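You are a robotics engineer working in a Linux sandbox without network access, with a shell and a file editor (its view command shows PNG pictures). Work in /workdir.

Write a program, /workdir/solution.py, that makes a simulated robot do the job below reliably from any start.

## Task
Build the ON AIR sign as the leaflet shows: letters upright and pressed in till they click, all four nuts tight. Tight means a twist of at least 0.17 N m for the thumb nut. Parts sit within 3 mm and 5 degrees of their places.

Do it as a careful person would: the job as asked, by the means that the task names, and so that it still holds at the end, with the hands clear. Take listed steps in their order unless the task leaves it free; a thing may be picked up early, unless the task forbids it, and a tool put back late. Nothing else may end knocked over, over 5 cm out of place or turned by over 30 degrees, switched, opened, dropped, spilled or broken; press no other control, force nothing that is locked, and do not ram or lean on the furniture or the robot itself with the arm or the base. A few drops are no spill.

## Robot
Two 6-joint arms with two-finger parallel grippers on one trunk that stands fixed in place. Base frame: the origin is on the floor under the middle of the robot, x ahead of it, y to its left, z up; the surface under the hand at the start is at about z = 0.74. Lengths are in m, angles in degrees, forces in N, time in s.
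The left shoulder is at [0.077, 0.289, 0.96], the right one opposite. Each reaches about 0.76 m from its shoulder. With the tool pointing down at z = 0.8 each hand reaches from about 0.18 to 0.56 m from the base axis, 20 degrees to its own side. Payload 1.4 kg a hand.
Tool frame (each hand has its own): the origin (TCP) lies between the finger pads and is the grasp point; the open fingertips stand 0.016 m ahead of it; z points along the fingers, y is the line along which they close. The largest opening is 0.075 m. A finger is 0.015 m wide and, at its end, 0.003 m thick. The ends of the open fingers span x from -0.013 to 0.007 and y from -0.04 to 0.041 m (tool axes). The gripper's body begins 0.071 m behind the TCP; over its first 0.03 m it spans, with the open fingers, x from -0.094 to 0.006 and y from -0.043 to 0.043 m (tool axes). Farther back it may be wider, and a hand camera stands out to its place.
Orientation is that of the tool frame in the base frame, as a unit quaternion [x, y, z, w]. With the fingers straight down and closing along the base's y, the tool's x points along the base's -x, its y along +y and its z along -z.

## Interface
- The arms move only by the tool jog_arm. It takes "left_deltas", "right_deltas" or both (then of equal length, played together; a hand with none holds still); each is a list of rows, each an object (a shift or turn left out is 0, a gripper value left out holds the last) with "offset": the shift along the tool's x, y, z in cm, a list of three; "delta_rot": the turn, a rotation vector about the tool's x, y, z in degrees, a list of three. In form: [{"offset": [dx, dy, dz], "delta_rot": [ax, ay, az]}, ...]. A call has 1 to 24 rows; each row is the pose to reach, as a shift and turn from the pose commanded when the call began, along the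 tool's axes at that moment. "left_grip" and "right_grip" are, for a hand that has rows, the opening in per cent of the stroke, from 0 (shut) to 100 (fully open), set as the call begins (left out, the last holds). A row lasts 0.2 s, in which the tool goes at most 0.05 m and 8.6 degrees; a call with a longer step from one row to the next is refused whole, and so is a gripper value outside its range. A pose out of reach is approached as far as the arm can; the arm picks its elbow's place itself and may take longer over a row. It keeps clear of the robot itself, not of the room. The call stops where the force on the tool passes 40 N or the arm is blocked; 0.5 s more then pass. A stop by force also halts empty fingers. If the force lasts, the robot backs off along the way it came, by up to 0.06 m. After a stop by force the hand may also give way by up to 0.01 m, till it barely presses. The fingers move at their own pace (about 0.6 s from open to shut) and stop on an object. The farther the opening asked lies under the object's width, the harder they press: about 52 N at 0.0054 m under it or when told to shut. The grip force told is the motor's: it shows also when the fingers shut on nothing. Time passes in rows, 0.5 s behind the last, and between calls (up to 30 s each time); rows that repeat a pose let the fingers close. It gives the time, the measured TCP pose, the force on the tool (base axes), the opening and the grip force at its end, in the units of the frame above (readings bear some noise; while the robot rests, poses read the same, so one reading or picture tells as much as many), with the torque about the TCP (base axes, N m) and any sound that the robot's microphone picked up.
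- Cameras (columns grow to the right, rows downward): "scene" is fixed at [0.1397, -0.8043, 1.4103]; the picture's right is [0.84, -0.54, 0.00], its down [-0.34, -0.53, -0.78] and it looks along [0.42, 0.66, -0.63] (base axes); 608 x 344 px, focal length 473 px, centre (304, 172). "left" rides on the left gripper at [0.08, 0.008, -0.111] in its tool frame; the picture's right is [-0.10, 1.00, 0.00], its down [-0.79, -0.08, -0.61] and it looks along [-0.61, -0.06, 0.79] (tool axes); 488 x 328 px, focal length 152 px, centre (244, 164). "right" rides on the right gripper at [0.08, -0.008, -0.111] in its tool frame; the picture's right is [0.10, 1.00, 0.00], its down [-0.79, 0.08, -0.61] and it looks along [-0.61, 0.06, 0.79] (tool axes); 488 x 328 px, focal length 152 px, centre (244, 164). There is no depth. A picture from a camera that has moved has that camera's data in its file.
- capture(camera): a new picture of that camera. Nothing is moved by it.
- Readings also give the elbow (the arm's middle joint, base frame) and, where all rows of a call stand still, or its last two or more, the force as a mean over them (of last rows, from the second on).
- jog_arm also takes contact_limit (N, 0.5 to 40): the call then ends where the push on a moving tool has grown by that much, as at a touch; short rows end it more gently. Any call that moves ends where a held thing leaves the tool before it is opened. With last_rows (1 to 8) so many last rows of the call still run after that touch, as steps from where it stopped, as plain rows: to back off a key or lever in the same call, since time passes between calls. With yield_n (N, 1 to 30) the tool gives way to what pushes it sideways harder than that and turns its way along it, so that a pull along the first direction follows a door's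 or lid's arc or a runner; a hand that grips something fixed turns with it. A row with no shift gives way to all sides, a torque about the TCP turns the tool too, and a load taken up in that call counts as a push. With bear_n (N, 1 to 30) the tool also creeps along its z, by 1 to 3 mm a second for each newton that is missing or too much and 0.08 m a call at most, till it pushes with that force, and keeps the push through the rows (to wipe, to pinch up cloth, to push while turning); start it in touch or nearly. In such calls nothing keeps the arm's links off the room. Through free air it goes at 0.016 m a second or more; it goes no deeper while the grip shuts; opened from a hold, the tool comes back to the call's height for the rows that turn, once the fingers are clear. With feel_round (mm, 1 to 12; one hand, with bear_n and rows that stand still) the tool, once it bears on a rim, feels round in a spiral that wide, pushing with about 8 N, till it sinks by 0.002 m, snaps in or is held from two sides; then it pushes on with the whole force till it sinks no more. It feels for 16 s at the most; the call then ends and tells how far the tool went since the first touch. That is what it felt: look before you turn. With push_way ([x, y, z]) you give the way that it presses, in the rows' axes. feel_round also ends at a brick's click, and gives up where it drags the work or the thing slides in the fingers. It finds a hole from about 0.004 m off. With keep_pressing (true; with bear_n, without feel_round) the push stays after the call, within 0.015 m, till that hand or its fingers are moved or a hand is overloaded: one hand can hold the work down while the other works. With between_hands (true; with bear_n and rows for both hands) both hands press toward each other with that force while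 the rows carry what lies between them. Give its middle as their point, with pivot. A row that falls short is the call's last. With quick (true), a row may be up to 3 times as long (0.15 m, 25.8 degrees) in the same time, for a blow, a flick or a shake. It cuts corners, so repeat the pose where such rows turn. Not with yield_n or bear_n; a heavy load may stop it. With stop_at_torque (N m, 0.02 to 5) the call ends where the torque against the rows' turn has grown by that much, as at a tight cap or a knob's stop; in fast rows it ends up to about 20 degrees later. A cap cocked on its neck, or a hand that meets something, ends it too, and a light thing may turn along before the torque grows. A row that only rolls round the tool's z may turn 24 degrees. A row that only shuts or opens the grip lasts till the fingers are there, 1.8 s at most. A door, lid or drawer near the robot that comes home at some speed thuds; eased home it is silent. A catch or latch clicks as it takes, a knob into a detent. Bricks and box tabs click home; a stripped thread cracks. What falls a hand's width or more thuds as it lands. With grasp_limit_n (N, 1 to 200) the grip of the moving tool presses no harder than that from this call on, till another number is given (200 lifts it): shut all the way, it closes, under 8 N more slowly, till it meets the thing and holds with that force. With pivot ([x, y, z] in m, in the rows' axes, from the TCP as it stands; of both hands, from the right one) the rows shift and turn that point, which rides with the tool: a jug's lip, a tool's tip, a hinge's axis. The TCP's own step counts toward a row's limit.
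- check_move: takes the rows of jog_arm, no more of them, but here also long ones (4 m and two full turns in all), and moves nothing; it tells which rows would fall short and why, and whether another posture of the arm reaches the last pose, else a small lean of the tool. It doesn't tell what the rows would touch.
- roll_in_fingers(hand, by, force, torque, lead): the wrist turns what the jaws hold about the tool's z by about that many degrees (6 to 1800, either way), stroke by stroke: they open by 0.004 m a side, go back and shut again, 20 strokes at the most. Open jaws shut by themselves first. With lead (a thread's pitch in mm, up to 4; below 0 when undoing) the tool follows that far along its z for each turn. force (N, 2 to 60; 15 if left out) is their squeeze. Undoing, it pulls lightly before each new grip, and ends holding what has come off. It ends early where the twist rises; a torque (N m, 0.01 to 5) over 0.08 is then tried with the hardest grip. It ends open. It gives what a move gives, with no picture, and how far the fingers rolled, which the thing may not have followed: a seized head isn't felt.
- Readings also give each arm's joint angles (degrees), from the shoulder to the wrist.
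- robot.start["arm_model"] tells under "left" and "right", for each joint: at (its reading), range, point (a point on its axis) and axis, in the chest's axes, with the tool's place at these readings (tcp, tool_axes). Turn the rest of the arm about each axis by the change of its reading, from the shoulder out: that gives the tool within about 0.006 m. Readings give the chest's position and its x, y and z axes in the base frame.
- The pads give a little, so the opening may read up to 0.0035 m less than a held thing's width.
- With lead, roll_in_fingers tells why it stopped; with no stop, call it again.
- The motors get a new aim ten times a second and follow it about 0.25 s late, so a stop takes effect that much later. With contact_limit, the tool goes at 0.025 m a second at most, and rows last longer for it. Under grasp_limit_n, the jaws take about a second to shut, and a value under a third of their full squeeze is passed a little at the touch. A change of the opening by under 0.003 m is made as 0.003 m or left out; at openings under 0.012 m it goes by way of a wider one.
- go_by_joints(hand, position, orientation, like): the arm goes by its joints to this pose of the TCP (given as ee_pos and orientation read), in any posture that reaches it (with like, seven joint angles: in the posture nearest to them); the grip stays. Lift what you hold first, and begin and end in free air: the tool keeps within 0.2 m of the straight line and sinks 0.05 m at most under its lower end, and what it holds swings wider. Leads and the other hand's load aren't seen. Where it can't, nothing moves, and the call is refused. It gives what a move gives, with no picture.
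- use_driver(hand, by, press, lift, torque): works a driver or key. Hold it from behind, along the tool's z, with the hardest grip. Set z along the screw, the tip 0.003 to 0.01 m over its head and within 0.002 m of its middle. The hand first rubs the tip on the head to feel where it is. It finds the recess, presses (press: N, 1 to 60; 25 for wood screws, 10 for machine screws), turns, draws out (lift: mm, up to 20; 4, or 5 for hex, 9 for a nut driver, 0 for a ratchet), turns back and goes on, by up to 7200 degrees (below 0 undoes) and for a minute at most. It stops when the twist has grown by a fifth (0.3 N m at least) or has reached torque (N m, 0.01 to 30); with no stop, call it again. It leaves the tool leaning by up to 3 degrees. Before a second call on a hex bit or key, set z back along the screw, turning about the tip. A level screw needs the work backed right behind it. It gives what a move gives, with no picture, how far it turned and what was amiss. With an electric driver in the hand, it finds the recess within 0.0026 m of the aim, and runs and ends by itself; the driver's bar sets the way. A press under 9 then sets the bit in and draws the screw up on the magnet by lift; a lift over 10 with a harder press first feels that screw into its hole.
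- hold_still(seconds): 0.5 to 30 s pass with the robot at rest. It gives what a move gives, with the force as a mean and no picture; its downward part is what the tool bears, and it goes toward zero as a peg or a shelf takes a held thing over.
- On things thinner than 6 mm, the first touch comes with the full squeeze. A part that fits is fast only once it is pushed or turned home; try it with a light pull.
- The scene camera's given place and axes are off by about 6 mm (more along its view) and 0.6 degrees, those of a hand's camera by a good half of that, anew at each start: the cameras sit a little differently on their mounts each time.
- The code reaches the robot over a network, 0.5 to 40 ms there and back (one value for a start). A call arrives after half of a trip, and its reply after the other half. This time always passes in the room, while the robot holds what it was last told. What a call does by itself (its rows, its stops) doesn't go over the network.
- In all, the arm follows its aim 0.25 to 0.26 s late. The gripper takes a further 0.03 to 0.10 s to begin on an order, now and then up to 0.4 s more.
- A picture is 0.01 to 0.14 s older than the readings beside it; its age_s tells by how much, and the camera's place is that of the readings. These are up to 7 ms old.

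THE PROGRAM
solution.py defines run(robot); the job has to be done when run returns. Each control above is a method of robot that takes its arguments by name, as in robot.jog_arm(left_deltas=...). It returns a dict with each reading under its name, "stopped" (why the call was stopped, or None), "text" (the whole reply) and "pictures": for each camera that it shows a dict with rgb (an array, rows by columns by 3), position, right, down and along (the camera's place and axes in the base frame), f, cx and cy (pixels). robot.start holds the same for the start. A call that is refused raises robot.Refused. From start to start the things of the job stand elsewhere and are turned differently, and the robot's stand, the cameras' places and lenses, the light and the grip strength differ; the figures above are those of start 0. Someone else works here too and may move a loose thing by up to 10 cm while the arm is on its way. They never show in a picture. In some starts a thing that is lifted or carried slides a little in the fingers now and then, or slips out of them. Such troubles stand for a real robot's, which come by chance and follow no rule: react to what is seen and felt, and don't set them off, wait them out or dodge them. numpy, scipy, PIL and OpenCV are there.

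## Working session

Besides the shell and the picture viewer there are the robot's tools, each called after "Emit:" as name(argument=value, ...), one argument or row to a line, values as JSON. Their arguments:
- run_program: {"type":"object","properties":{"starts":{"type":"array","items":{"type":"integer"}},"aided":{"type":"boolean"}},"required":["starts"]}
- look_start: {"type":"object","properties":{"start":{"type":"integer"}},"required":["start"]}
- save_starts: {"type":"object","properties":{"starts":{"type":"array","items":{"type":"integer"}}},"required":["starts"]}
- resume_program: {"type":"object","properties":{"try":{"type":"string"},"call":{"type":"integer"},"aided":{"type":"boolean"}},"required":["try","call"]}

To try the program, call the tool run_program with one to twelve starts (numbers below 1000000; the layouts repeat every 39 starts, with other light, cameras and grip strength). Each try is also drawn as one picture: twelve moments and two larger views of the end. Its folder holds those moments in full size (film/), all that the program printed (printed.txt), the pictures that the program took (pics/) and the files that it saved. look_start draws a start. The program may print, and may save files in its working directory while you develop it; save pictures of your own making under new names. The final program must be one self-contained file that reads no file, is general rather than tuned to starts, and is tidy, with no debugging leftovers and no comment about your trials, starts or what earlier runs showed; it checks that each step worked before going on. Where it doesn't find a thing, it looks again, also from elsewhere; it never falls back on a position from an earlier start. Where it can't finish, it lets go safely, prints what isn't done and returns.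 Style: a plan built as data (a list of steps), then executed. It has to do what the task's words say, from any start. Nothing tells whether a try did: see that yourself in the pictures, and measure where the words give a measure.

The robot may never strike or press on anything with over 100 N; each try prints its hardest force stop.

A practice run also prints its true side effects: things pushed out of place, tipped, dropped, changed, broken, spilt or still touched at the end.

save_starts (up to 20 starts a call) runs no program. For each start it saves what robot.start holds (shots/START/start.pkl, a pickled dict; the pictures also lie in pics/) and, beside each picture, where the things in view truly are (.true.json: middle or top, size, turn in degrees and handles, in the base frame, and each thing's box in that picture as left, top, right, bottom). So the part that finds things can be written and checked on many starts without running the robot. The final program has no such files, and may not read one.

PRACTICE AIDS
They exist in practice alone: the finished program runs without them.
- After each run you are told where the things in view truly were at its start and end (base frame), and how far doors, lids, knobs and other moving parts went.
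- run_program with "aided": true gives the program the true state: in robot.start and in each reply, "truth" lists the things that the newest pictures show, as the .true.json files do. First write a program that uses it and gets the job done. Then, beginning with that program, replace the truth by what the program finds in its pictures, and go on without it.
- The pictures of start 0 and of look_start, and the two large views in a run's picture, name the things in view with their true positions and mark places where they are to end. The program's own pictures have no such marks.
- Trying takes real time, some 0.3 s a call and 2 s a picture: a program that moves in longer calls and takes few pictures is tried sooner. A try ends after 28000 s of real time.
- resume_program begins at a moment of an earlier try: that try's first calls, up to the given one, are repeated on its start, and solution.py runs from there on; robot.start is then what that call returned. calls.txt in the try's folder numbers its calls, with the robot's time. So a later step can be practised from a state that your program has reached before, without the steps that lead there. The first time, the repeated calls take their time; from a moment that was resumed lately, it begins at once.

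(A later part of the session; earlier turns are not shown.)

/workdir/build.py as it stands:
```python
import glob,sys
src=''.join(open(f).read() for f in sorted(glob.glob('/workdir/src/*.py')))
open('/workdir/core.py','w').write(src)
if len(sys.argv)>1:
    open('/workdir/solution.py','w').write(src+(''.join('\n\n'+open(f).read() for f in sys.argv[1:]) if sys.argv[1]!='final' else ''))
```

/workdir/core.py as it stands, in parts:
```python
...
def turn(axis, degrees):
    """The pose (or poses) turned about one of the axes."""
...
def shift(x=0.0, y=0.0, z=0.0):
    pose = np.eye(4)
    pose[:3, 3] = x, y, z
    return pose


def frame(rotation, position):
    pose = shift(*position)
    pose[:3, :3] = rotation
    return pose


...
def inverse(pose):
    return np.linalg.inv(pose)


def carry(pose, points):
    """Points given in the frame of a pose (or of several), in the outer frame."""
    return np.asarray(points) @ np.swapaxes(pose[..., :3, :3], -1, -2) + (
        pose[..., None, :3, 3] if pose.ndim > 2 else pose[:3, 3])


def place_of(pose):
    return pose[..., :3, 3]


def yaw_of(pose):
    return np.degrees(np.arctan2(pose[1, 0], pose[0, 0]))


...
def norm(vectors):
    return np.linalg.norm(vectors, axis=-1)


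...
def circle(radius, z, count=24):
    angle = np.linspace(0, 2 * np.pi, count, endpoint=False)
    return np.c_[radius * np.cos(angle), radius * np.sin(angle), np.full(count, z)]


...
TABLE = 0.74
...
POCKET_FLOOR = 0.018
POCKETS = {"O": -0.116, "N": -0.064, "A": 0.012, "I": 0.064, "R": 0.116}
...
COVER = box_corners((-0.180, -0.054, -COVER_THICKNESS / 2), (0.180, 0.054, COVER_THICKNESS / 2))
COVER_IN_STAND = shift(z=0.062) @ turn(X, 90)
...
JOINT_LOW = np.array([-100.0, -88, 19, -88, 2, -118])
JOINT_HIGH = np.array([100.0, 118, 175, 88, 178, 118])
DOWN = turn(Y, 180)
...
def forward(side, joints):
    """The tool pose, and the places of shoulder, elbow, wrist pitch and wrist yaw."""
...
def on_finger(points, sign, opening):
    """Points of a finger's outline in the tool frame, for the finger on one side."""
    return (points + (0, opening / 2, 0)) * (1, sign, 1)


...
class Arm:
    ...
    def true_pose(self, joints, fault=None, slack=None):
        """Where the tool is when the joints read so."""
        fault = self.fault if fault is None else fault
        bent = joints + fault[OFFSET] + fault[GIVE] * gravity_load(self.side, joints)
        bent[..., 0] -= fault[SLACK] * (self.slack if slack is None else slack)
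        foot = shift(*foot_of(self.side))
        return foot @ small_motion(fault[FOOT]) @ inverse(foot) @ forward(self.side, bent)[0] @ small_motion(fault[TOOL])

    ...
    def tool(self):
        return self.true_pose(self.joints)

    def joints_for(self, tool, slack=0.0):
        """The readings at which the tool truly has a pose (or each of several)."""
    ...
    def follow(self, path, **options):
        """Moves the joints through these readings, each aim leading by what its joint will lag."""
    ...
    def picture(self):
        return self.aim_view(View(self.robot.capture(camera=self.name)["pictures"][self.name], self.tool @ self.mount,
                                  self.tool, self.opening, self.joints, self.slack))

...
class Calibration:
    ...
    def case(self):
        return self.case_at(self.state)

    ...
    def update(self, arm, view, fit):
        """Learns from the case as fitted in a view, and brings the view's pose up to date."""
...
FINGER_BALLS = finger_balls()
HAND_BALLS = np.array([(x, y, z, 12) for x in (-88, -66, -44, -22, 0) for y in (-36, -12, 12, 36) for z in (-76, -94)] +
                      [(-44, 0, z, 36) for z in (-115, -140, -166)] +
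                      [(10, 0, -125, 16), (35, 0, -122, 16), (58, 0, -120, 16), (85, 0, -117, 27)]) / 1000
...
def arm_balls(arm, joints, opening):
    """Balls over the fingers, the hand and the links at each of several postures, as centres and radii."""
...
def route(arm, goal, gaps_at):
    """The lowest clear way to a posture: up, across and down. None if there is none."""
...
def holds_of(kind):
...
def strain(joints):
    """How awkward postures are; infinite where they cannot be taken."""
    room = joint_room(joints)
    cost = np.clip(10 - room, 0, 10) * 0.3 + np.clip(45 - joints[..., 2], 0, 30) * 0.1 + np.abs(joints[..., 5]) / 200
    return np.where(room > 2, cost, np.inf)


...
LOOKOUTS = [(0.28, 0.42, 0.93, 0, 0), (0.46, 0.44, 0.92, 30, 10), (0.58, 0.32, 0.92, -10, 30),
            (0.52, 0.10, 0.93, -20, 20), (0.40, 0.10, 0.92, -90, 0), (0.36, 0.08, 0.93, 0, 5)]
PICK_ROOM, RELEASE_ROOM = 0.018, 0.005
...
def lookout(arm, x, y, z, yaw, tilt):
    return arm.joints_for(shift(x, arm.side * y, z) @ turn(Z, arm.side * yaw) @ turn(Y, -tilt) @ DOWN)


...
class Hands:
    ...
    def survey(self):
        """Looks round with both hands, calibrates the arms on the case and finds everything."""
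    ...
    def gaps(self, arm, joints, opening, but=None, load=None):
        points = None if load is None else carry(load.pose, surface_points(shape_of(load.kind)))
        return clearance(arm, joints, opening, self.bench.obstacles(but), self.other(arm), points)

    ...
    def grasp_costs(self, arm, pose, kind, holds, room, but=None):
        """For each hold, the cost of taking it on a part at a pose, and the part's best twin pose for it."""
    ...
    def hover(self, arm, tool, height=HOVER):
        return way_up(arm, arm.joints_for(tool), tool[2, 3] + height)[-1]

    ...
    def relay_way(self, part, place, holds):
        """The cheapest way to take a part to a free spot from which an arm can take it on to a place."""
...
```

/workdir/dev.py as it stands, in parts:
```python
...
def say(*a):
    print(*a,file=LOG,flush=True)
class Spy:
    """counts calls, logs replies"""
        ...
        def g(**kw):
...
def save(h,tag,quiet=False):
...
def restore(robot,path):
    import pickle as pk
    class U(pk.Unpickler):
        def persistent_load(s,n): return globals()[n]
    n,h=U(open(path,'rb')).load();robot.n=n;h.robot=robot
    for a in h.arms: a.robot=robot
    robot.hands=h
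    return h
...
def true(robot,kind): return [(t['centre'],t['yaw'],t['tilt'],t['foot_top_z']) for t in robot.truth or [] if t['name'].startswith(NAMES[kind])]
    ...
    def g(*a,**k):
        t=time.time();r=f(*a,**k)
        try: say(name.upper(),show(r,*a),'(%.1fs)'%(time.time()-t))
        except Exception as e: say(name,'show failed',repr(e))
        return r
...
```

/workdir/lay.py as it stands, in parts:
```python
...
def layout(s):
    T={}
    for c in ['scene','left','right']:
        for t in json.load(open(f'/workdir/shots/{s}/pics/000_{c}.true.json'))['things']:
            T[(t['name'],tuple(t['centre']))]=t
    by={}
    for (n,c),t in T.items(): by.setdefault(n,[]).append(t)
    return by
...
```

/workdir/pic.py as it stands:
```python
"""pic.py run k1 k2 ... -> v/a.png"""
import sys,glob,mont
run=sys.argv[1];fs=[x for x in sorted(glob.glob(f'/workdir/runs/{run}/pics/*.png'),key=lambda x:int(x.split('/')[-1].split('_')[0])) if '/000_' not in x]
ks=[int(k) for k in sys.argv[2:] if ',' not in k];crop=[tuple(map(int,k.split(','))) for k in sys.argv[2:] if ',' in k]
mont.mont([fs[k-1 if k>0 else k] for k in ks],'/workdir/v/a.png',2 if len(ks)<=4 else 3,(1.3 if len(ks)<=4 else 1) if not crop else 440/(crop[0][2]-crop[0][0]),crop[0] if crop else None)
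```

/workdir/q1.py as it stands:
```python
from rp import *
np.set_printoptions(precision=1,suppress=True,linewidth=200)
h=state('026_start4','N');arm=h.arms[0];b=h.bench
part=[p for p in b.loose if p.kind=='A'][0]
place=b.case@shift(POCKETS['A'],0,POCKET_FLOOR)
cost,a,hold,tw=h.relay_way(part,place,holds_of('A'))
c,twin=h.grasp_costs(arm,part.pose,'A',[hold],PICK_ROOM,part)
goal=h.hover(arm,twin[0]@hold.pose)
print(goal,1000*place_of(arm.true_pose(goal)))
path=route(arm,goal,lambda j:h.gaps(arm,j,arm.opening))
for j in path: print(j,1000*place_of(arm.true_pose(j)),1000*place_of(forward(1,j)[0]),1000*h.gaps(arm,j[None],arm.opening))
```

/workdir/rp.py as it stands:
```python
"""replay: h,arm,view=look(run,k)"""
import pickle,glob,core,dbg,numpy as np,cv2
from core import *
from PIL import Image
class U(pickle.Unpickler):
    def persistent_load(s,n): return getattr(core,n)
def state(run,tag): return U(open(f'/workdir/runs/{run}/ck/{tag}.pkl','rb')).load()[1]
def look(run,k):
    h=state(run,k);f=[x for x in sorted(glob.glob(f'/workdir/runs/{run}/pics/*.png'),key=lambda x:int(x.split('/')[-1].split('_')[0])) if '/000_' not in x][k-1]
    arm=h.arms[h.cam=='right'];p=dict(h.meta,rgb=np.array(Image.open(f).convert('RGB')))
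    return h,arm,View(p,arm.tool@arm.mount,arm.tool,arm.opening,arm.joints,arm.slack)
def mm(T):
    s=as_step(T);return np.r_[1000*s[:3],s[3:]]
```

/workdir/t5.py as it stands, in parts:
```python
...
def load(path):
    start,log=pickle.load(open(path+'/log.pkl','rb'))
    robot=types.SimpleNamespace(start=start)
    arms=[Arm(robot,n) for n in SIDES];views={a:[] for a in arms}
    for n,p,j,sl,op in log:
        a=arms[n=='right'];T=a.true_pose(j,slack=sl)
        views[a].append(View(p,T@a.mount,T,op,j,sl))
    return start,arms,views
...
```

View /workdir/v/a.png

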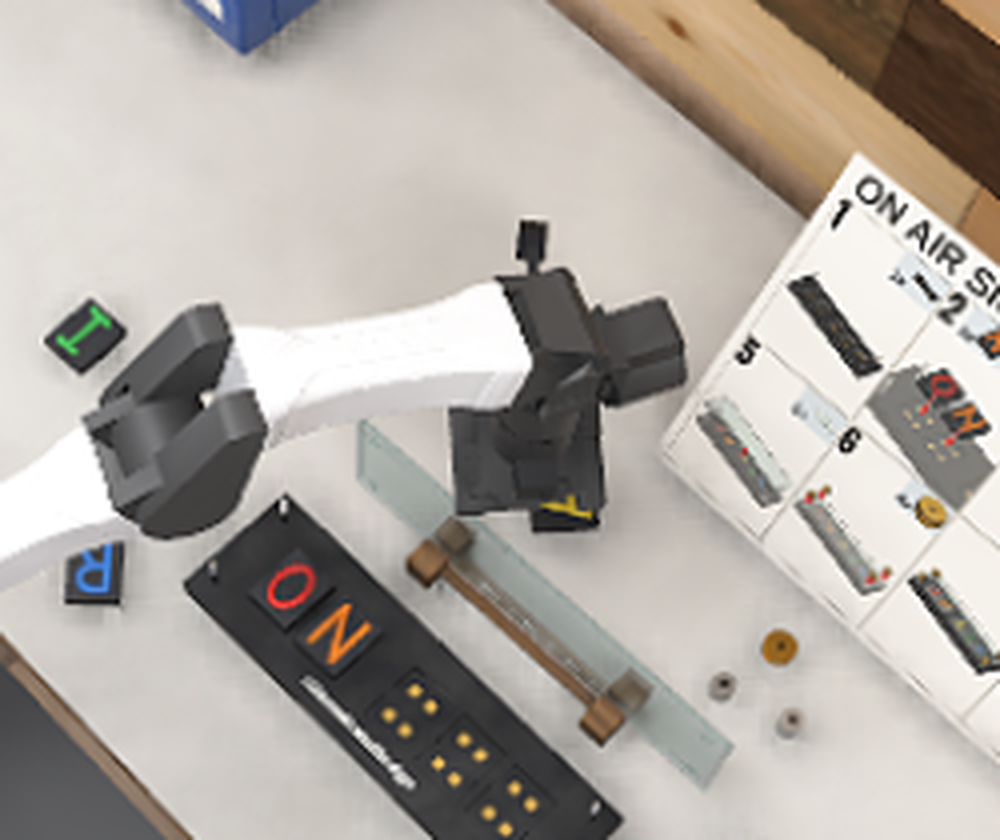

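```bash
cd /workdir && cat >> q1.py <<'E'
from lay import layout
L=layout(4);c=L['clear cover'][0];print(c['centre'],c['yaw'],place_of(b.stand),yaw_of(b.stand))
for j in np.linspace(path[-2],path[-1],5):
    cen,rad,_=arm_balls(arm,j[None],arm.opening)
    for name,P in (('est',b.stand@COVER_IN_STAND),('true',shift(*c['centre'][:2],TABLE)@turn(Z,c['yaw'])@COVER_IN_STAND)):
        loc=carry(inverse(P),cen[0]);out=np.maximum(COVER[0]-loc,loc-COVER[-1]);g=norm(out.clip(0))-rad;i=g.argmin()
        print(name,'z %.1f gap %.1f'%(1000*arm.true_pose(j)[2,3],1000*g[i]),1000*carry(inverse(arm.true_pose(j)),cen[0,i]),1000*loc[i],1000*rad[i])
E
python3 q1.py | tail -11; grep -n "yellow" -r runs/026_start4/printed.txt | head
```

```text
[0.481, 0.023, 0.802] -88.0 [0.5 0.  0.7] 92.33138189893842
est z 825.2 gap 23.2 [-71.1 -31.5 -58. ] [74.9 74.8 21.9] 5.2
true z 825.2 gap 26.0 [-88. -36. -76.] [-64.8  91.2 -10.4] 12.0
est z 819.8 gap 20.3 [-88. -36. -76.] [63.8 85.9  7.3] 12.0
true z 819.8 gap 21.1 [-88. -36. -76.] [-64.4  85.9 -11.5] 12.0
est z 814.5 gap 15.2 [-88. -36. -76.] [63.5 80.6  8.4] 12.0
true z 814.5 gap 16.4 [-88. -36. -76.] [-64.   80.6 -12.6] 12.0
est z 809.1 gap 10.3 [-88. -36. -76.] [63.1 75.2  9.4] 12.0
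true z 809.1 gap 11.9 [-88. -36. -76.] [-63.7  75.2 -13.6] 12.0
est z 803.8 gap 5.7 [-88. -36. -76.] [62.8 69.8 10.4] 12.0
true z 803.8 gap 7.9 [-88. -36. -76.] [-63.3  69.8 -14.6] 12.0
```

```bash
cd /workdir && cat > x4.py <<'E'
def run(robot):
    robot=Spy(robot);h=restore(robot,'/workdir/runs/026_start4/ck/N.pkl');b=h.bench;arm=h.arms[0]
    part=[p for p in b.loose if p.kind=='A'][0]
    place=b.case@shift(POCKETS['A'],0,POCKET_FLOOR)
    cost,a,hold,tw=h.relay_way(part,place,holds_of('A'))
    c,twin=h.grasp_costs(arm,part.pose,'A',[hold],PICK_ROOM,part)
    goal=h.hover(arm,twin[0]@hold.pose)
    path=route(arm,goal,lambda j:h.gaps(arm,j,arm.opening))
    arm.follow(path[:7]);arm.picture();say(true(robot,'A'))
    for j in list(path[7:-1])+list(np.linspace(path[-2],path[-1],6)[1:]):
        arm.follow([j],rest=2);arm.picture();say(true(robot,'A'),true(robot,'cover'),arm.reply['left_ft_torque'])
        if norm(arm.force)>8: break
    robot.capture(camera='scene')
E
python3 build.py dev.py x4.py
```

```text
(no output)
```

Emit:
resume_program(
  try="026_start4",
  call=107,
  aided=true,
)

```text
start 4: the program ran to its end; ended at 147 s after 19 calls; force stops 0; side effects: ns cover is still touched; picture: runs/027_start4/film.png
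truly, at the start (base frame, m): sign case middle [0.37, 0.048, 0.768], turned -90.0 degrees; spacer sleeve middle [0.57, -0.164, 0.75], turned -127.0 degrees; spacer sleeve middle [0.24, -0.082, 0.75], turned -135.0 degrees; spacer sleeve middle [0.554, -0.11, 0.75], turned 138.0 degrees; spacer sleeve middle [0.489, -0.334, 0.75], turned -36.0 degrees; clear cover middle [0.481, 0.023, 0.802], turned -88.0 degrees; red letter tile middle [0.284, 0.444, 0.749], turned 63.0 degrees; orange letter tile middle [0.226, 0.134, 0.749], turned -59.0 degrees; yellow letter tile middle [0.584, 0.132, 0.749], turned 50.0 degrees; green letter tile middle [0.401, 0.443, 0.749], turned -87.0 degrees; blue letter tile middle [0.274, 0.284, 0.749], turned 135.0 degrees; thumb nut middle [0.466, -0.208, 0.747], turned -131.0 degrees; thumb nut middle [0.609, -0.118, 0.747], turned -109.0 degrees; thumb nut middle [0.302, -0.238, 0.747], turned 102.0 degrees; thumb nut middle [0.388, -0.248, 0.747], turned 20.0 degrees; cover stand middle [0.481, 0.023, 0.752], turned -88.0 degrees
truly, at the end (base frame, m): sign case middle [0.37, 0.048, 0.768], turned -90.0 degrees; spacer sleeve middle [0.57, -0.164, 0.75], turned -127.0 degrees; spacer sleeve middle [0.24, -0.082, 0.75], turned -135.0 degrees; spacer sleeve middle [0.554, -0.11, 0.75], turned 138.0 degrees; spacer sleeve middle [0.489, -0.334, 0.75], turned -36.0 degrees; clear cover middle [0.48, 0.023, 0.802], turned -88.0 degrees; red letter tile middle [0.369, 0.164, 0.766], turned 91.0 degrees; orange letter tile middle [0.369, 0.112, 0.766], turned -89.0 degrees; yellow letter tile middle [0.575, 0.077, 0.75], turned 51.0 degrees; green letter tile middle [0.401, 0.443, 0.749], turned -87.0 degrees; blue letter tile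 middle [0.274, 0.284, 0.749], turned 135.0 degrees; thumb nut middle [0.466, -0.208, 0.747], turned -131.0 degrees; thumb nut middle [0.609, -0.118, 0.747], turned -109.0 degrees; thumb nut middle [0.302, -0.238, 0.747], turned 102.0 degrees; thumb nut middle [0.388, -0.248, 0.747], turned 20.0 degrees; cover stand middle [0.481, 0.023, 0.752], turned -88.0 degrees
```

```bash
cd /workdir && cut -c1-260 runs/027_start4/log.txt; python3 pic.py 027_start4 -2 -1
```

```text
RELAY_WAY ('A', array([0.59, 0.13]), 7.1, 'left', -5, 0.052, array([0.26, 0.06])) (0.6s)
  #108 136.8 jog_ l n=14  [562.  137.7 889.8] F [-4.5, 0.5, -0.4] w 0.057 
  #109 capture 1
[([0.584, 0.132, 0.749], 50.0, 0, [0.74, 0.759])]
  #110 138.2 jog_ l n=4  [567.3 131.9 869. ] F [-2.85, 1.32, 0.02] w 0.057 
  #111 capture 2
[([0.584, 0.132, 0.749], 50.0, 0, [0.74, 0.759])] [([0.481, 0.023, 0.802], -88.0, 90, [0.748, 0.856])] [-0.02, -0.02, 0.02]
  #112 139.5 jog_ l n=4  [571.  132.8 850.4] F [-2.59, 1.18, 0.37] w 0.057 
  #113 capture 3
[([0.584, 0.132, 0.749], 50.0, 0, [0.74, 0.759])] [([0.481, 0.023, 0.802], -88.0, 90, [0.748, 0.856])] [-0.04, 0.0, 0.01]
  #114 140.8 jog_ l n=4  [574.8 130.6 825.4] F [-2.38, 0.77, -0.01] w 0.057 
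  #115 capture 4
[([0.583, 0.126, 0.75], 50.0, 0, [0.74, 0.759])] [([0.481, 0.023, 0.802], -88.0, 90, [0.748, 0.856])] [0.01, -0.03, -0.03]
  #116 142.1 jog_ l n=4  [573.6 132.3 819.7] F [-3.37, 1.37, 0.32] w 0.057 
  #117 capture 5
[([0.575, 0.077, 0.75], 51.0, 0, [0.74, 0.759])] [([0.481, 0.023, 0.802], -88.0, 90, [0.748, 0.856])] [-0.02, 0.02, -0.02]
  #118 143.4 jog_ l n=4  [578.5 130.6 819.1] F [-1.11, 0.19, 0.12] w 0.057 
  #119 capture 6
[([0.575, 0.077, 0.75], 51.0, 0, [0.74, 0.759])] [([0.481, 0.023, 0.802], -88.0, 90, [0.748, 0.856])] [-0.02, -0.02, -0.02]
  #120 144.8 jog_ l n=4  [575.  129.8 814.6] F [3.03, -1.94, 4.33] w 0.057 
  #121 capture 7
[([0.575, 0.077, 0.75], 51.0, 0, [0.74, 0.759])] [([0.48, 0.023, 0.802], -88.0, 91, [0.748, 0.856])] [-0.09, 0.4, 0.05]
  #122 146.1 jog_ l n=4  [579.3 129.4 814.7] F [-2.06, 0.83, 0.6] w 0.057 
  #123 capture 8
[([0.575, 0.077, 0.75], 51.0, 0, [0.74, 0.759])] [([0.481, 0.023, 0.802], -88.0, 90, [0.748, 0.856])] [0.0, 0.02, 0.03]
  #124 147.4 jog_ l n=4  [577.4 130.2 813.3] F [-0.95, 0.11, 6.21] w 0.057 
  #125 capture 9
[([0.575, 0.077, 0.75], 51.0, 0, [0.74, 0.759])] [([0.48, 0.023, 0.802], -88.0, 91, [0.748, 0.856])] [-0.16, 0.64, 0.06]
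  #126 capture 10
```

View /workdir/v/a.png

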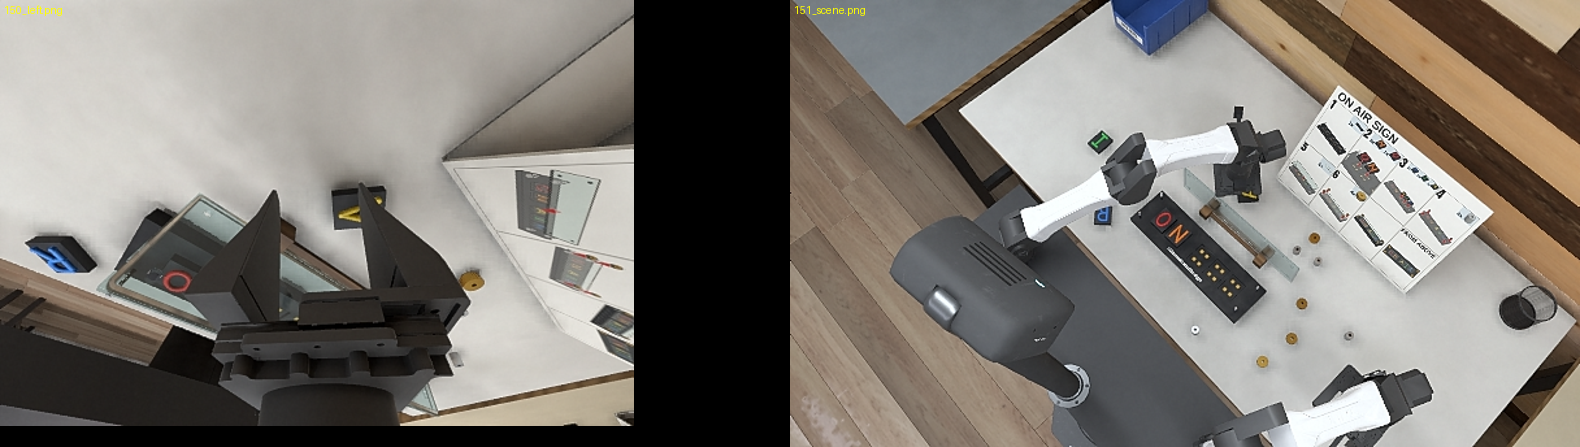

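```bash
cd /workdir && cat > q2.py <<'E'
from rp import *
np.set_printoptions(precision=1,suppress=True,linewidth=200)
C=shift(.481,.023,TABLE)@turn(Z,-88)
for k,F,T in ((5,None,None),(7,[3.03+2.5,-1.94-1,4.33],[-.09,.4,.05]),(8,None,None),(9,[-.95+2,.11-.8,6.21],[-.16,.64,.06])):
    h=state('027_start4',k);arm=h.arms[0]
    edge=carry(C,np.c_[np.linspace(-.12,-.04,9),np.zeros(9),np.full(9,.116)])
    loc=carry(inverse(arm.tool),edge)
    print(k,1000*place_of(arm.tool))
    if F:
        for e,l in zip(edge,loc): print(1000*l,np.round(np.cross(e-place_of(arm.tool),F)*100),T)
E
python3 q2.py; ls v pics | head -40
```

```text
5 [574.8 137.5 818.1]
7 [576.3 135.4 813. ]
[-54.4 -81.6 -47. ] [16. 67. 25.] [-0.09, 0.4, 0.05]
[-61.8 -74.9 -47.7] [12. 67. 31.] [-0.09, 0.4, 0.05]
[-69.2 -68.2 -48.4] [ 7. 67. 36.] [-0.09, 0.4, 0.05]
[-76.6 -61.5 -49.1] [ 3. 66. 41.] [-0.09, 0.4, 0.05]
[-84.  -54.8 -49.8] [-1. 66. 47.] [-0.09, 0.4, 0.05]
[-91.4 -48.1 -50.5] [-6. 66. 52.] [-0.09, 0.4, 0.05]
[-98.8 -41.4 -51.2] [-10.  66.  58.] [-0.09, 0.4, 0.05]
[-106.2  -34.8  -51.9] [-14.  66.  63.] [-0.09, 0.4, 0.05]
[-113.6  -28.1  -52.6] [-19.  66.  68.] [-0.09, 0.4, 0.05]
8 [580.4 134.6 812.9]
9 [578.5 135.4 811.6]
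[-55.4 -83.  -49.2] [ 8. 68.  6.] [-0.16, 0.64, 0.06]
[-62.9 -76.3 -49.8] [ 2. 68.  7.] [-0.16, 0.64, 0.06]
[-70.3 -69.7 -50.4] [-5. 67.  8.] [-0.16, 0.64, 0.06]
[-77.7 -63.  -51.1] [-11.  67.   9.] [-0.16, 0.64, 0.06]
[-85.1 -56.3 -51.7] [-17.  67.  10.] [-0.16, 0.64, 0.06]
[-92.6 -49.7 -52.4] [-23.  67.  11.] [-0.16, 0.64, 0.06]
[-100.  -43.  -53.] [-30.  67.  12.] [-0.16, 0.64, 0.06]
[-107.4  -36.3  -53.6] [-36.  66.  13.] [-0.16, 0.64, 0.06]
[-114.8  -29.7  -54.3] [-42.  66.  14.] [-0.16, 0.64, 0.06]
pics:

v:
a.png
b.png
l0.png
m0.png
m1.png
m2.png
m3.png
s0.png
```

```bash
cd /workdir && cat > x5.py <<'E'
def run(robot):
    robot=Spy(robot);h=Hands(robot);robot.hands=h;arm=h.arms[1]
    p=robot.start['pictures']['scene'];C=np.array(p['position']);A=np.array(p['along'])
    arm.follow([lookout(arm,.3,.42,1.05,0,0)],opening=.05)
    n=0
    for axis,sign in ((1,1),(1,-1),(0,1),(0,-1)):
        best=None
        for d in (.33,.38,.43):
          for a in range(0,360,10):
            v=sign*A;u=np.cross(v,(0,0,1.));u/=norm(u);w=np.cross(v,u);z=np.cos(np.radians(a))*u+np.sin(np.radians(a))*w
            R=np.c_[np.cross(v,z),v,z] if axis==1 else np.c_[v,np.cross(z,v),z]
            T=frame(R,C+d*A)@shift(.03,0,.07);j=arm.joints_for(T);c=strain(j)+d*10
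            if np.isfinite(c) and (best is None or c<best[0]): best=(c,j)
        if best is None: say('none',axis,sign);continue
        say(axis,sign,best)
        arm.follow([best[1]],rest=2)
        r=robot.r.capture(camera='scene')['pictures']['scene']
        pickle.dump((r,arm.joints,arm.tool,arm.opening),open(f'side{n}.pkl','wb'));n+=1
E
python3 build.py dev.py x5.py
```

```text
(no output)
```

Emit:
run_program(
  starts=[4],
)

```text
start 4: the program ran to its end; ended at 1 s after 1 calls; force stops 0; side effects: none; picture: runs/028_start4/film.png
truly, at the start (base frame, m): sign case middle [0.37, 0.048, 0.768], turned -90.0 degrees; spacer sleeve middle [0.57, -0.164, 0.75], turned -127.0 degrees; spacer sleeve middle [0.24, -0.082, 0.75], turned -135.0 degrees; spacer sleeve middle [0.554, -0.11, 0.75], turned 138.0 degrees; spacer sleeve middle [0.489, -0.334, 0.75], turned -36.0 degrees; clear cover middle [0.481, 0.023, 0.802], turned -88.0 degrees; red letter tile middle [0.284, 0.444, 0.749], turned 63.0 degrees; orange letter tile middle [0.226, 0.134, 0.749], turned -59.0 degrees; yellow letter tile middle [0.584, 0.132, 0.749], turned 50.0 degrees; green letter tile middle [0.401, 0.443, 0.749], turned -87.0 degrees; blue letter tile middle [0.274, 0.284, 0.749], turned 135.0 degrees; thumb nut middle [0.466, -0.208, 0.747], turned -131.0 degrees; thumb nut middle [0.609, -0.118, 0.747], turned -109.0 degrees; thumb nut middle [0.302, -0.238, 0.747], turned 102.0 degrees; thumb nut middle [0.388, -0.248, 0.747], turned 20.0 degrees; cover stand middle [0.481, 0.023, 0.752], turned -88.0 degrees
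truly, at the end (base frame, m): sign case middle [0.37, 0.048, 0.768], turned -90.0 degrees; spacer sleeve middle [0.57, -0.164, 0.75], turned -127.0 degrees; spacer sleeve middle [0.24, -0.082, 0.75], turned -135.0 degrees; spacer sleeve middle [0.554, -0.11, 0.75], turned 138.0 degrees; spacer sleeve middle [0.489, -0.334, 0.75], turned -36.0 degrees; clear cover middle [0.481, 0.023, 0.802], turned -88.0 degrees; red letter tile middle [0.284, 0.444, 0.749], turned 63.0 degrees; orange letter tile middle [0.226, 0.134, 0.749], turned -59.0 degrees; yellow letter tile middle [0.584, 0.132, 0.749], turned 50.0 degrees; green letter tile middle [0.401, 0.443, 0.749], turned -87.0 degrees; blue letter tile middle [0.274, 0.284, 0.749], turned 135.0 degrees; thumb nut middle [0.466, -0.208, 0.747], turned -131.0 degrees; thumb nut middle [0.609, -0.118, 0.747], turned -109.0 degrees; thumb nut middle [0.302, -0.238, 0.747], turned 102.0 degrees; thumb nut middle [0.388, -0.248, 0.747], turned 20.0 degrees; cover stand middle [0.481, 0.023, 0.752], turned -88.0 degrees
```

```bash
cd /workdir && cat > x5.py <<'E'
def run(robot):
    robot=Spy(robot);h=Hands(robot);robot.hands=h;arm=h.arms[1]
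    p=robot.start['pictures']['scene'];C=np.array(p['position']);A=np.array(p['along'])
    arm.follow([lookout(arm,.3,.42,1.05,0,0)],opening=.05)
    n=0;J=np.random.default_rng(0).uniform(JOINT_LOW+8,JOINT_HIGH-8,(400000,6));T=forward(-1,J)[0]
    m=carry(T,[(-.03,0,-.07)])[:,0]-C;d=norm(m);v=m/d[:,None]
    ok=(v@A>.97)&(d>.25)&(d<.5)&(T[:,2,3]>.95)&(T[:,0,3]>.22)&(J[:,2]>35)&(J[:,2]<140)
    for axis,sign in ((1,1),(1,-1),(0,1),(0,-1)):
        s=np.where(ok,sign*(T[:,:3,axis]*v).sum(1)-.3*d,-9);i=s.argmax()
        say(axis,sign,s[i]+.3*d[i],d[i],J[i])
        if s[i]<.7: continue
        arm.follow([J[i]],rest=2)
        r=robot.r.capture(camera='scene')['pictures']['scene']
        pickle.dump((r,arm.joints,arm.tool,arm.opening),open(f'side{n}.pkl','wb'));n+=1
E
python3 build.py dev.py x5.py
```

```text
(no output)
```

Emit:
resume_program(
  try="028_start4",
  call=0,
  aided=true,
)

```text
refused: call: 1 to 1 in that try
```

Emit:
run_program(
  starts=[4],
  aided=true,
)

```text
start 4: the program ran to its end; ended at 1 s after 1 calls; force stops 0; side effects: none; picture: runs/029_start4/film.png
truly, at the start (base frame, m): sign case middle [0.37, 0.048, 0.768], turned -90.0 degrees; spacer sleeve middle [0.57, -0.164, 0.75], turned -127.0 degrees; spacer sleeve middle [0.24, -0.082, 0.75], turned -135.0 degrees; spacer sleeve middle [0.554, -0.11, 0.75], turned 138.0 degrees; spacer sleeve middle [0.489, -0.334, 0.75], turned -36.0 degrees; clear cover middle [0.481, 0.023, 0.802], turned -88.0 degrees; red letter tile middle [0.284, 0.444, 0.749], turned 63.0 degrees; orange letter tile middle [0.226, 0.134, 0.749], turned -59.0 degrees; yellow letter tile middle [0.584, 0.132, 0.749], turned 50.0 degrees; green letter tile middle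 [0.401, 0.443, 0.749], turned -87.0 degrees; blue letter tile middle [0.274, 0.284, 0.749], turned 135.0 degrees; thumb nut middle [0.466, -0.208, 0.747], turned -131.0 degrees; thumb nut middle [0.609, -0.118, 0.747], turned -109.0 degrees; thumb nut middle [0.302, -0.238, 0.747], turned 102.0 degrees; thumb nut middle [0.388, -0.248, 0.747], turned 20.0 degrees; cover stand middle [0.481, 0.023, 0.752], turned -88.0 degrees
truly, at the end (base frame, m): sign case middle [0.37, 0.048, 0.768], turned -90.0 degrees; spacer sleeve middle [0.57, -0.164, 0.75], turned -127.0 degrees; spacer sleeve middle [0.24, -0.082, 0.75], turned -135.0 degrees; spacer sleeve middle [0.554, -0.11, 0.75], turned 138.0 degrees; spacer sleeve middle [0.489, -0.334, 0.75], turned -36.0 degrees; clear cover middle [0.481, 0.023, 0.802], turned -88.0 degrees; red letter tile middle [0.284, 0.444, 0.749], turned 63.0 degrees; orange letter tile middle [0.226, 0.134, 0.749], turned -59.0 degrees; yellow letter tile middle [0.584, 0.132, 0.749], turned 50.0 degrees; green letter tile middle [0.401, 0.443, 0.749], turned -87.0 degrees; blue letter tile middle [0.274, 0.284, 0.749], turned 135.0 degrees; thumb nut middle [0.466, -0.208, 0.747], turned -131.0 degrees; thumb nut middle [0.609, -0.118, 0.747], turned -109.0 degrees; thumb nut middle [0.302, -0.238, 0.747], turned 102.0 degrees; thumb nut middle [0.388, -0.248, 0.747], turned 20.0 degrees; cover stand middle [0.481, 0.023, 0.752], turned -88.0 degrees
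```

```bash
cd /workdir && R=$(ls -d runs/* | tail -1); cut -c1-200 $R/log.txt; cat > q3.py <<'E'
import sys,glob
from rp import *
ims=[]
for f in sorted(glob.glob(sys.argv[1]+'/side*.pkl')):
    r,j,T,w=pickle.load(open(f,'rb'))
    cam=frame(np.c_[r['right'],r['down'],r['along']],r['position'])
    def pr(p):
        l=carry(inverse(cam),carry(T,p));return l[:,:2]/l[:,2:]*r['f']+(r['cx']-.5,r['cy']-.5),l[:,2]
    c=pr(np.array([(-.02,0,-.07)]))[0][0];S=2.6;H=135
    M=np.array([[S,0,S*(H-c[0])],[0,S,S*(H-c[1])]])
    im=cv2.warpAffine((255*(np.asarray(r['rgb'])/255.)**.6).astype(np.uint8),M,(int(2*H*S),)*2,flags=cv2.INTER_CUBIC)
    hand=np.vstack([np.c_[on_finger(FINGER_BALLS[:,:3],s,w),FINGER_BALLS[:,3]] for s in(-1,1)]+[HAND_BALLS])
    px,z=pr(hand[:,:3]);px=px@M[:,:2].T+M[:,2];mask=np.zeros(im.shape[:2],np.uint8)
    for p,rad,zz in zip(px,hand[:,3],z): cv2.circle(mask,tuple(int(x) for x in p),int(S*rad/zz*r['f']),1,-1)
    cv2.drawContours(im,cv2.findContours(mask,cv2.RETR_LIST,cv2.CHAIN_APPROX_NONE)[0],-1,(255,0,0),1)
    ims.append(im)
while len(ims)%2: ims.append(0*ims[0])
Image.fromarray(np.vstack([np.hstack(ims[i:i+2]) for i in range(0,len(ims),2)])).save('v/a.png')
E
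python3 q3.py $R
```

```text
  #1 1.3 jog_ r n=5 {'right_grip': 66.66666666666667} [ 295.3 -416.5 1029.1] F [-0.5, 0.6, -0.5] w 0.05 right hand out of reach, approached as far as the arm can: row 4 (row 4: joint 4 at its end (1 i
1 1 -8.777842768577798 0.7405241047406713 [ 25.2  -28.74  32.74 -77.36 140.12  90.81]
1 -1 -8.777842768577798 0.7405241047406713 [ 25.2  -28.74  32.74 -77.36 140.12  90.81]
0 1 -8.777842768577798 0.7405241047406713 [ 25.2  -28.74  32.74 -77.36 140.12  90.81]
0 -1 -8.777842768577798 0.7405241047406713 [ 25.2  -28.74  32.74 -77.36 140.12  90.81]Traceback (most recent call last):
  File "/workdir/q3.py", line 18, in <module>
    Image.fromarray(np.vstack([np.hstack(ims[i:i+2]) for i in range(0,len(ims),2)])).save('v/a.png')
                    ~~~~~~~~~^^^^^^^^^^^^^^^^^^^^^^^^^^^^^^^^^^^^^^^^^^^^^^^^^^^^^^
    return _nx.concatenate(arrs, 0, dtype=dtype, casting=casting)
           ~~~~~~~~~~~~~~~^^^^^^^^^^^^^^^^^^^^^^^^^^^^^^^^^^^^^^^
ValueError: need at least one array to concatenate
```

View /workdir/v/a.png

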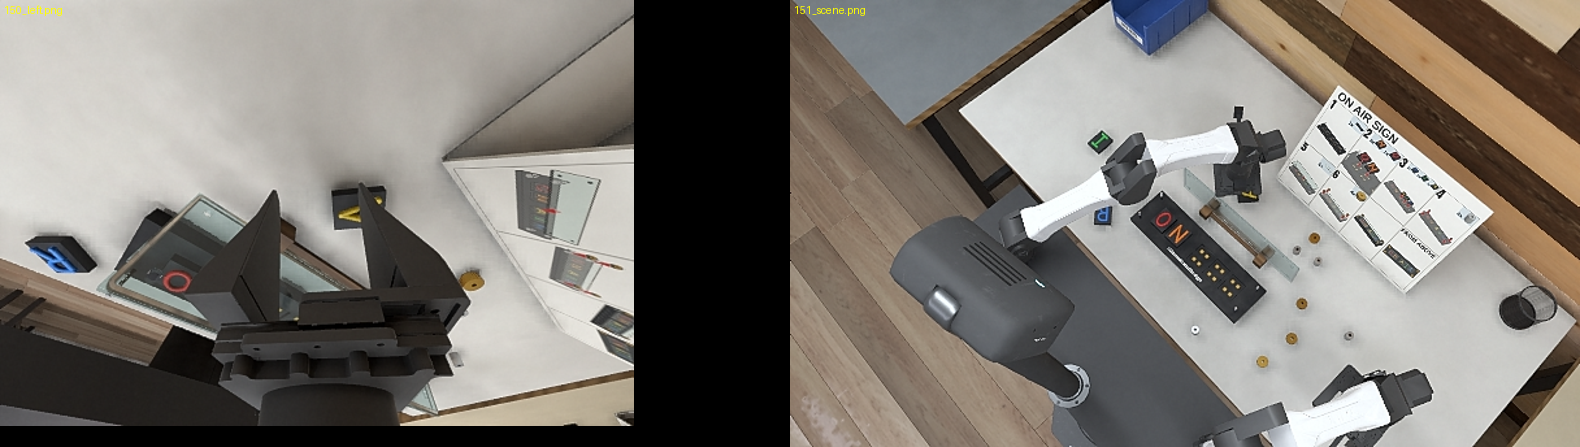

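```bash
cd /workdir && cat > q4.py <<'E'
from rp import *
np.set_printoptions(precision=1,suppress=True,linewidth=200)
h=state('021_start4','survey');L,R=h.arms
J=np.random.default_rng(0).uniform(JOINT_LOW+8,JOINT_HIGH-8,(300000,6));T=forward(-1,J)[0]
k=(T[:,2,3]>.92)&(T[:,0,3]>.25)&(np.abs(T[:,1,3]+.05)<.15)&(J[:,2]>35)&(J[:,2]<140);J=J[k];T=T[k];C=T@R.mount
out=[]
for axis,sign in ((1,1),(1,-1),(0,1),(0,-1)):
  best=(-9,)
  for yaw in range(-120,121,30):
    P=shift(.38,.14,.92)@turn(Z,yaw)@DOWN;j=L.joints_for(P)
    if not np.isfinite(strain(j)): continue
    m=carry(P,(-.035,0,-.06));l=carry(inverse(C),m[None])[:,0];d=norm(l);v=(m-place_of(C))/d[:,None];px=l[:,:2]/l[:,2:]*152
    ok=(l[:,2]>0)&(np.abs(px[:,0])<100)&(px[:,1]<-45)&(px[:,1]>-95)&(d>.2)&(d<.3)
    s=np.where(ok,sign*v@P[:3,axis]-d,-9);L.joints=j
    for i in np.argsort(-s)[:10]:
        if s[i]>best[0] and h.gaps(R,J[i][None],.075)[0]>.015: best=(s[i],j,J[i],d[i])
  print(best);out.append(best[1:3])
pickle.dump(out,open('v/poses.pkl','wb'))
E
python3 q4.py
cat > x5.py <<'E'
def run(robot):
    robot=Spy(robot);h=restore(robot,'/workdir/runs/021_start4/ck/survey.pkl');L,R=h.arms
    for n,(l,r) in enumerate(pickle.load(open('/workdir/v/poses.pkl','rb'))):
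        L.follow([l],opening=.05);R.follow([r],rest=2)
        p=robot.r.capture(camera='right')['pictures']['right'];C=R.tool@R.mount
        p.update(right=C[:3,0],down=C[:3,1],along=C[:3,2],position=C[:3,3])
        pickle.dump((p,L.joints,L.tool,L.opening),open(f'side{n}.pkl','wb'))
        R.follow([lookout(R,*LOOKOUTS[0])])
E
python3 build.py dev.py x5.py; sed -i 's/S=2.6;H=135/S=3.6;H=95/' q3.py
```

```text
(np.float64(0.7884026536229136), array([ 33.2,  23.5,  89.7,  65.6,  89.6, -59.4]), array([ 75.3,  14.4, 103.7,  30.8, 162.5,  77.8]), np.float64(0.20511906955597323))
(np.float64(0.6317460040521246), array([ 34.3,  18.8,  96.1,  63.9,  89.5, -88.3]), array([ 18.2,  28.4,  94.3, -26.1,  14.1,  -8.8]), np.float64(0.25965526594724725))
(np.float64(0.7886259234459737), array([ 33.2,  23.5,  89.7,  65.6,  89.6, -59.4]), array([ 26.3,  35.6,  73. ,  55.3,  10.9, -46.6]), np.float64(0.20101029571729914))
(np.float64(0.7868763833349166), array([ 20.6,  15.3, 100.9,  62.9,  90. , 108. ]), array([28.2, 39.6, 83.7,  0.2, 29.3, 44.4]), np.float64(0.21205725367610723))
```

Emit:
resume_program(
  try="021_start4",
  call=40,
  aided=true,
)

```text
start 4: the program ran to its end; ended at 108 s after 17 calls; force stops 0; side effects: none; picture: runs/030_start4/film.png
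truly, at the start (base frame, m): sign case middle [0.37, 0.048, 0.768], turned -90.0 degrees; spacer sleeve middle [0.57, -0.164, 0.75], turned -127.0 degrees; spacer sleeve middle [0.24, -0.082, 0.75], turned -135.0 degrees; spacer sleeve middle [0.554, -0.11, 0.75], turned 138.0 degrees; spacer sleeve middle [0.489, -0.334, 0.75], turned -36.0 degrees; clear cover middle [0.481, 0.023, 0.802], turned -88.0 degrees; red letter tile middle [0.284, 0.444, 0.749], turned 63.0 degrees; orange letter tile middle [0.226, 0.134, 0.749], turned -59.0 degrees; yellow letter tile middle [0.584, 0.132, 0.749], turned 50.0 degrees; green letter tile middle [0.401, 0.443, 0.749], turned -87.0 degrees; blue letter tile middle [0.274, 0.284, 0.749], turned 135.0 degrees; thumb nut middle [0.466, -0.208, 0.747], turned -131.0 degrees; thumb nut middle [0.609, -0.118, 0.747], turned -109.0 degrees; thumb nut middle [0.302, -0.238, 0.747], turned 102.0 degrees; thumb nut middle [0.388, -0.248, 0.747], turned 20.0 degrees; cover stand middle [0.481, 0.023, 0.752], turned -88.0 degrees
truly, at the end (base frame, m): sign case middle [0.37, 0.048, 0.768], turned -90.0 degrees; spacer sleeve middle [0.57, -0.164, 0.75], turned -127.0 degrees; spacer sleeve middle [0.24, -0.082, 0.75], turned -135.0 degrees; spacer sleeve middle [0.554, -0.11, 0.75], turned 138.0 degrees; spacer sleeve middle [0.489, -0.334, 0.75], turned -36.0 degrees; clear cover middle [0.481, 0.023, 0.802], turned -88.0 degrees; red letter tile middle [0.284, 0.444, 0.749], turned 63.0 degrees; orange letter tile middle [0.226, 0.134, 0.749], turned -59.0 degrees; yellow letter tile middle [0.584, 0.132, 0.749], turned 50.0 degrees; green letter tile middle [0.401, 0.443, 0.749], turned -87.0 degrees; blue letter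 tile middle [0.274, 0.284, 0.749], turned 135.0 degrees; thumb nut middle [0.466, -0.208, 0.747], turned -131.0 degrees; thumb nut middle [0.609, -0.118, 0.747], turned -109.0 degrees; thumb nut middle [0.302, -0.238, 0.747], turned 102.0 degrees; thumb nut middle [0.388, -0.248, 0.747], turned 20.0 degrees; cover stand middle [0.481, 0.023, 0.752], turned -88.0 degrees
```

```bash
cd /workdir && R=$(ls -d runs/* | tail -1); cut -c1-200 $R/log.txt | grep -v "w 0.0[0-9]* $"; python3 q3.py $R
```

```text
(no output)
```

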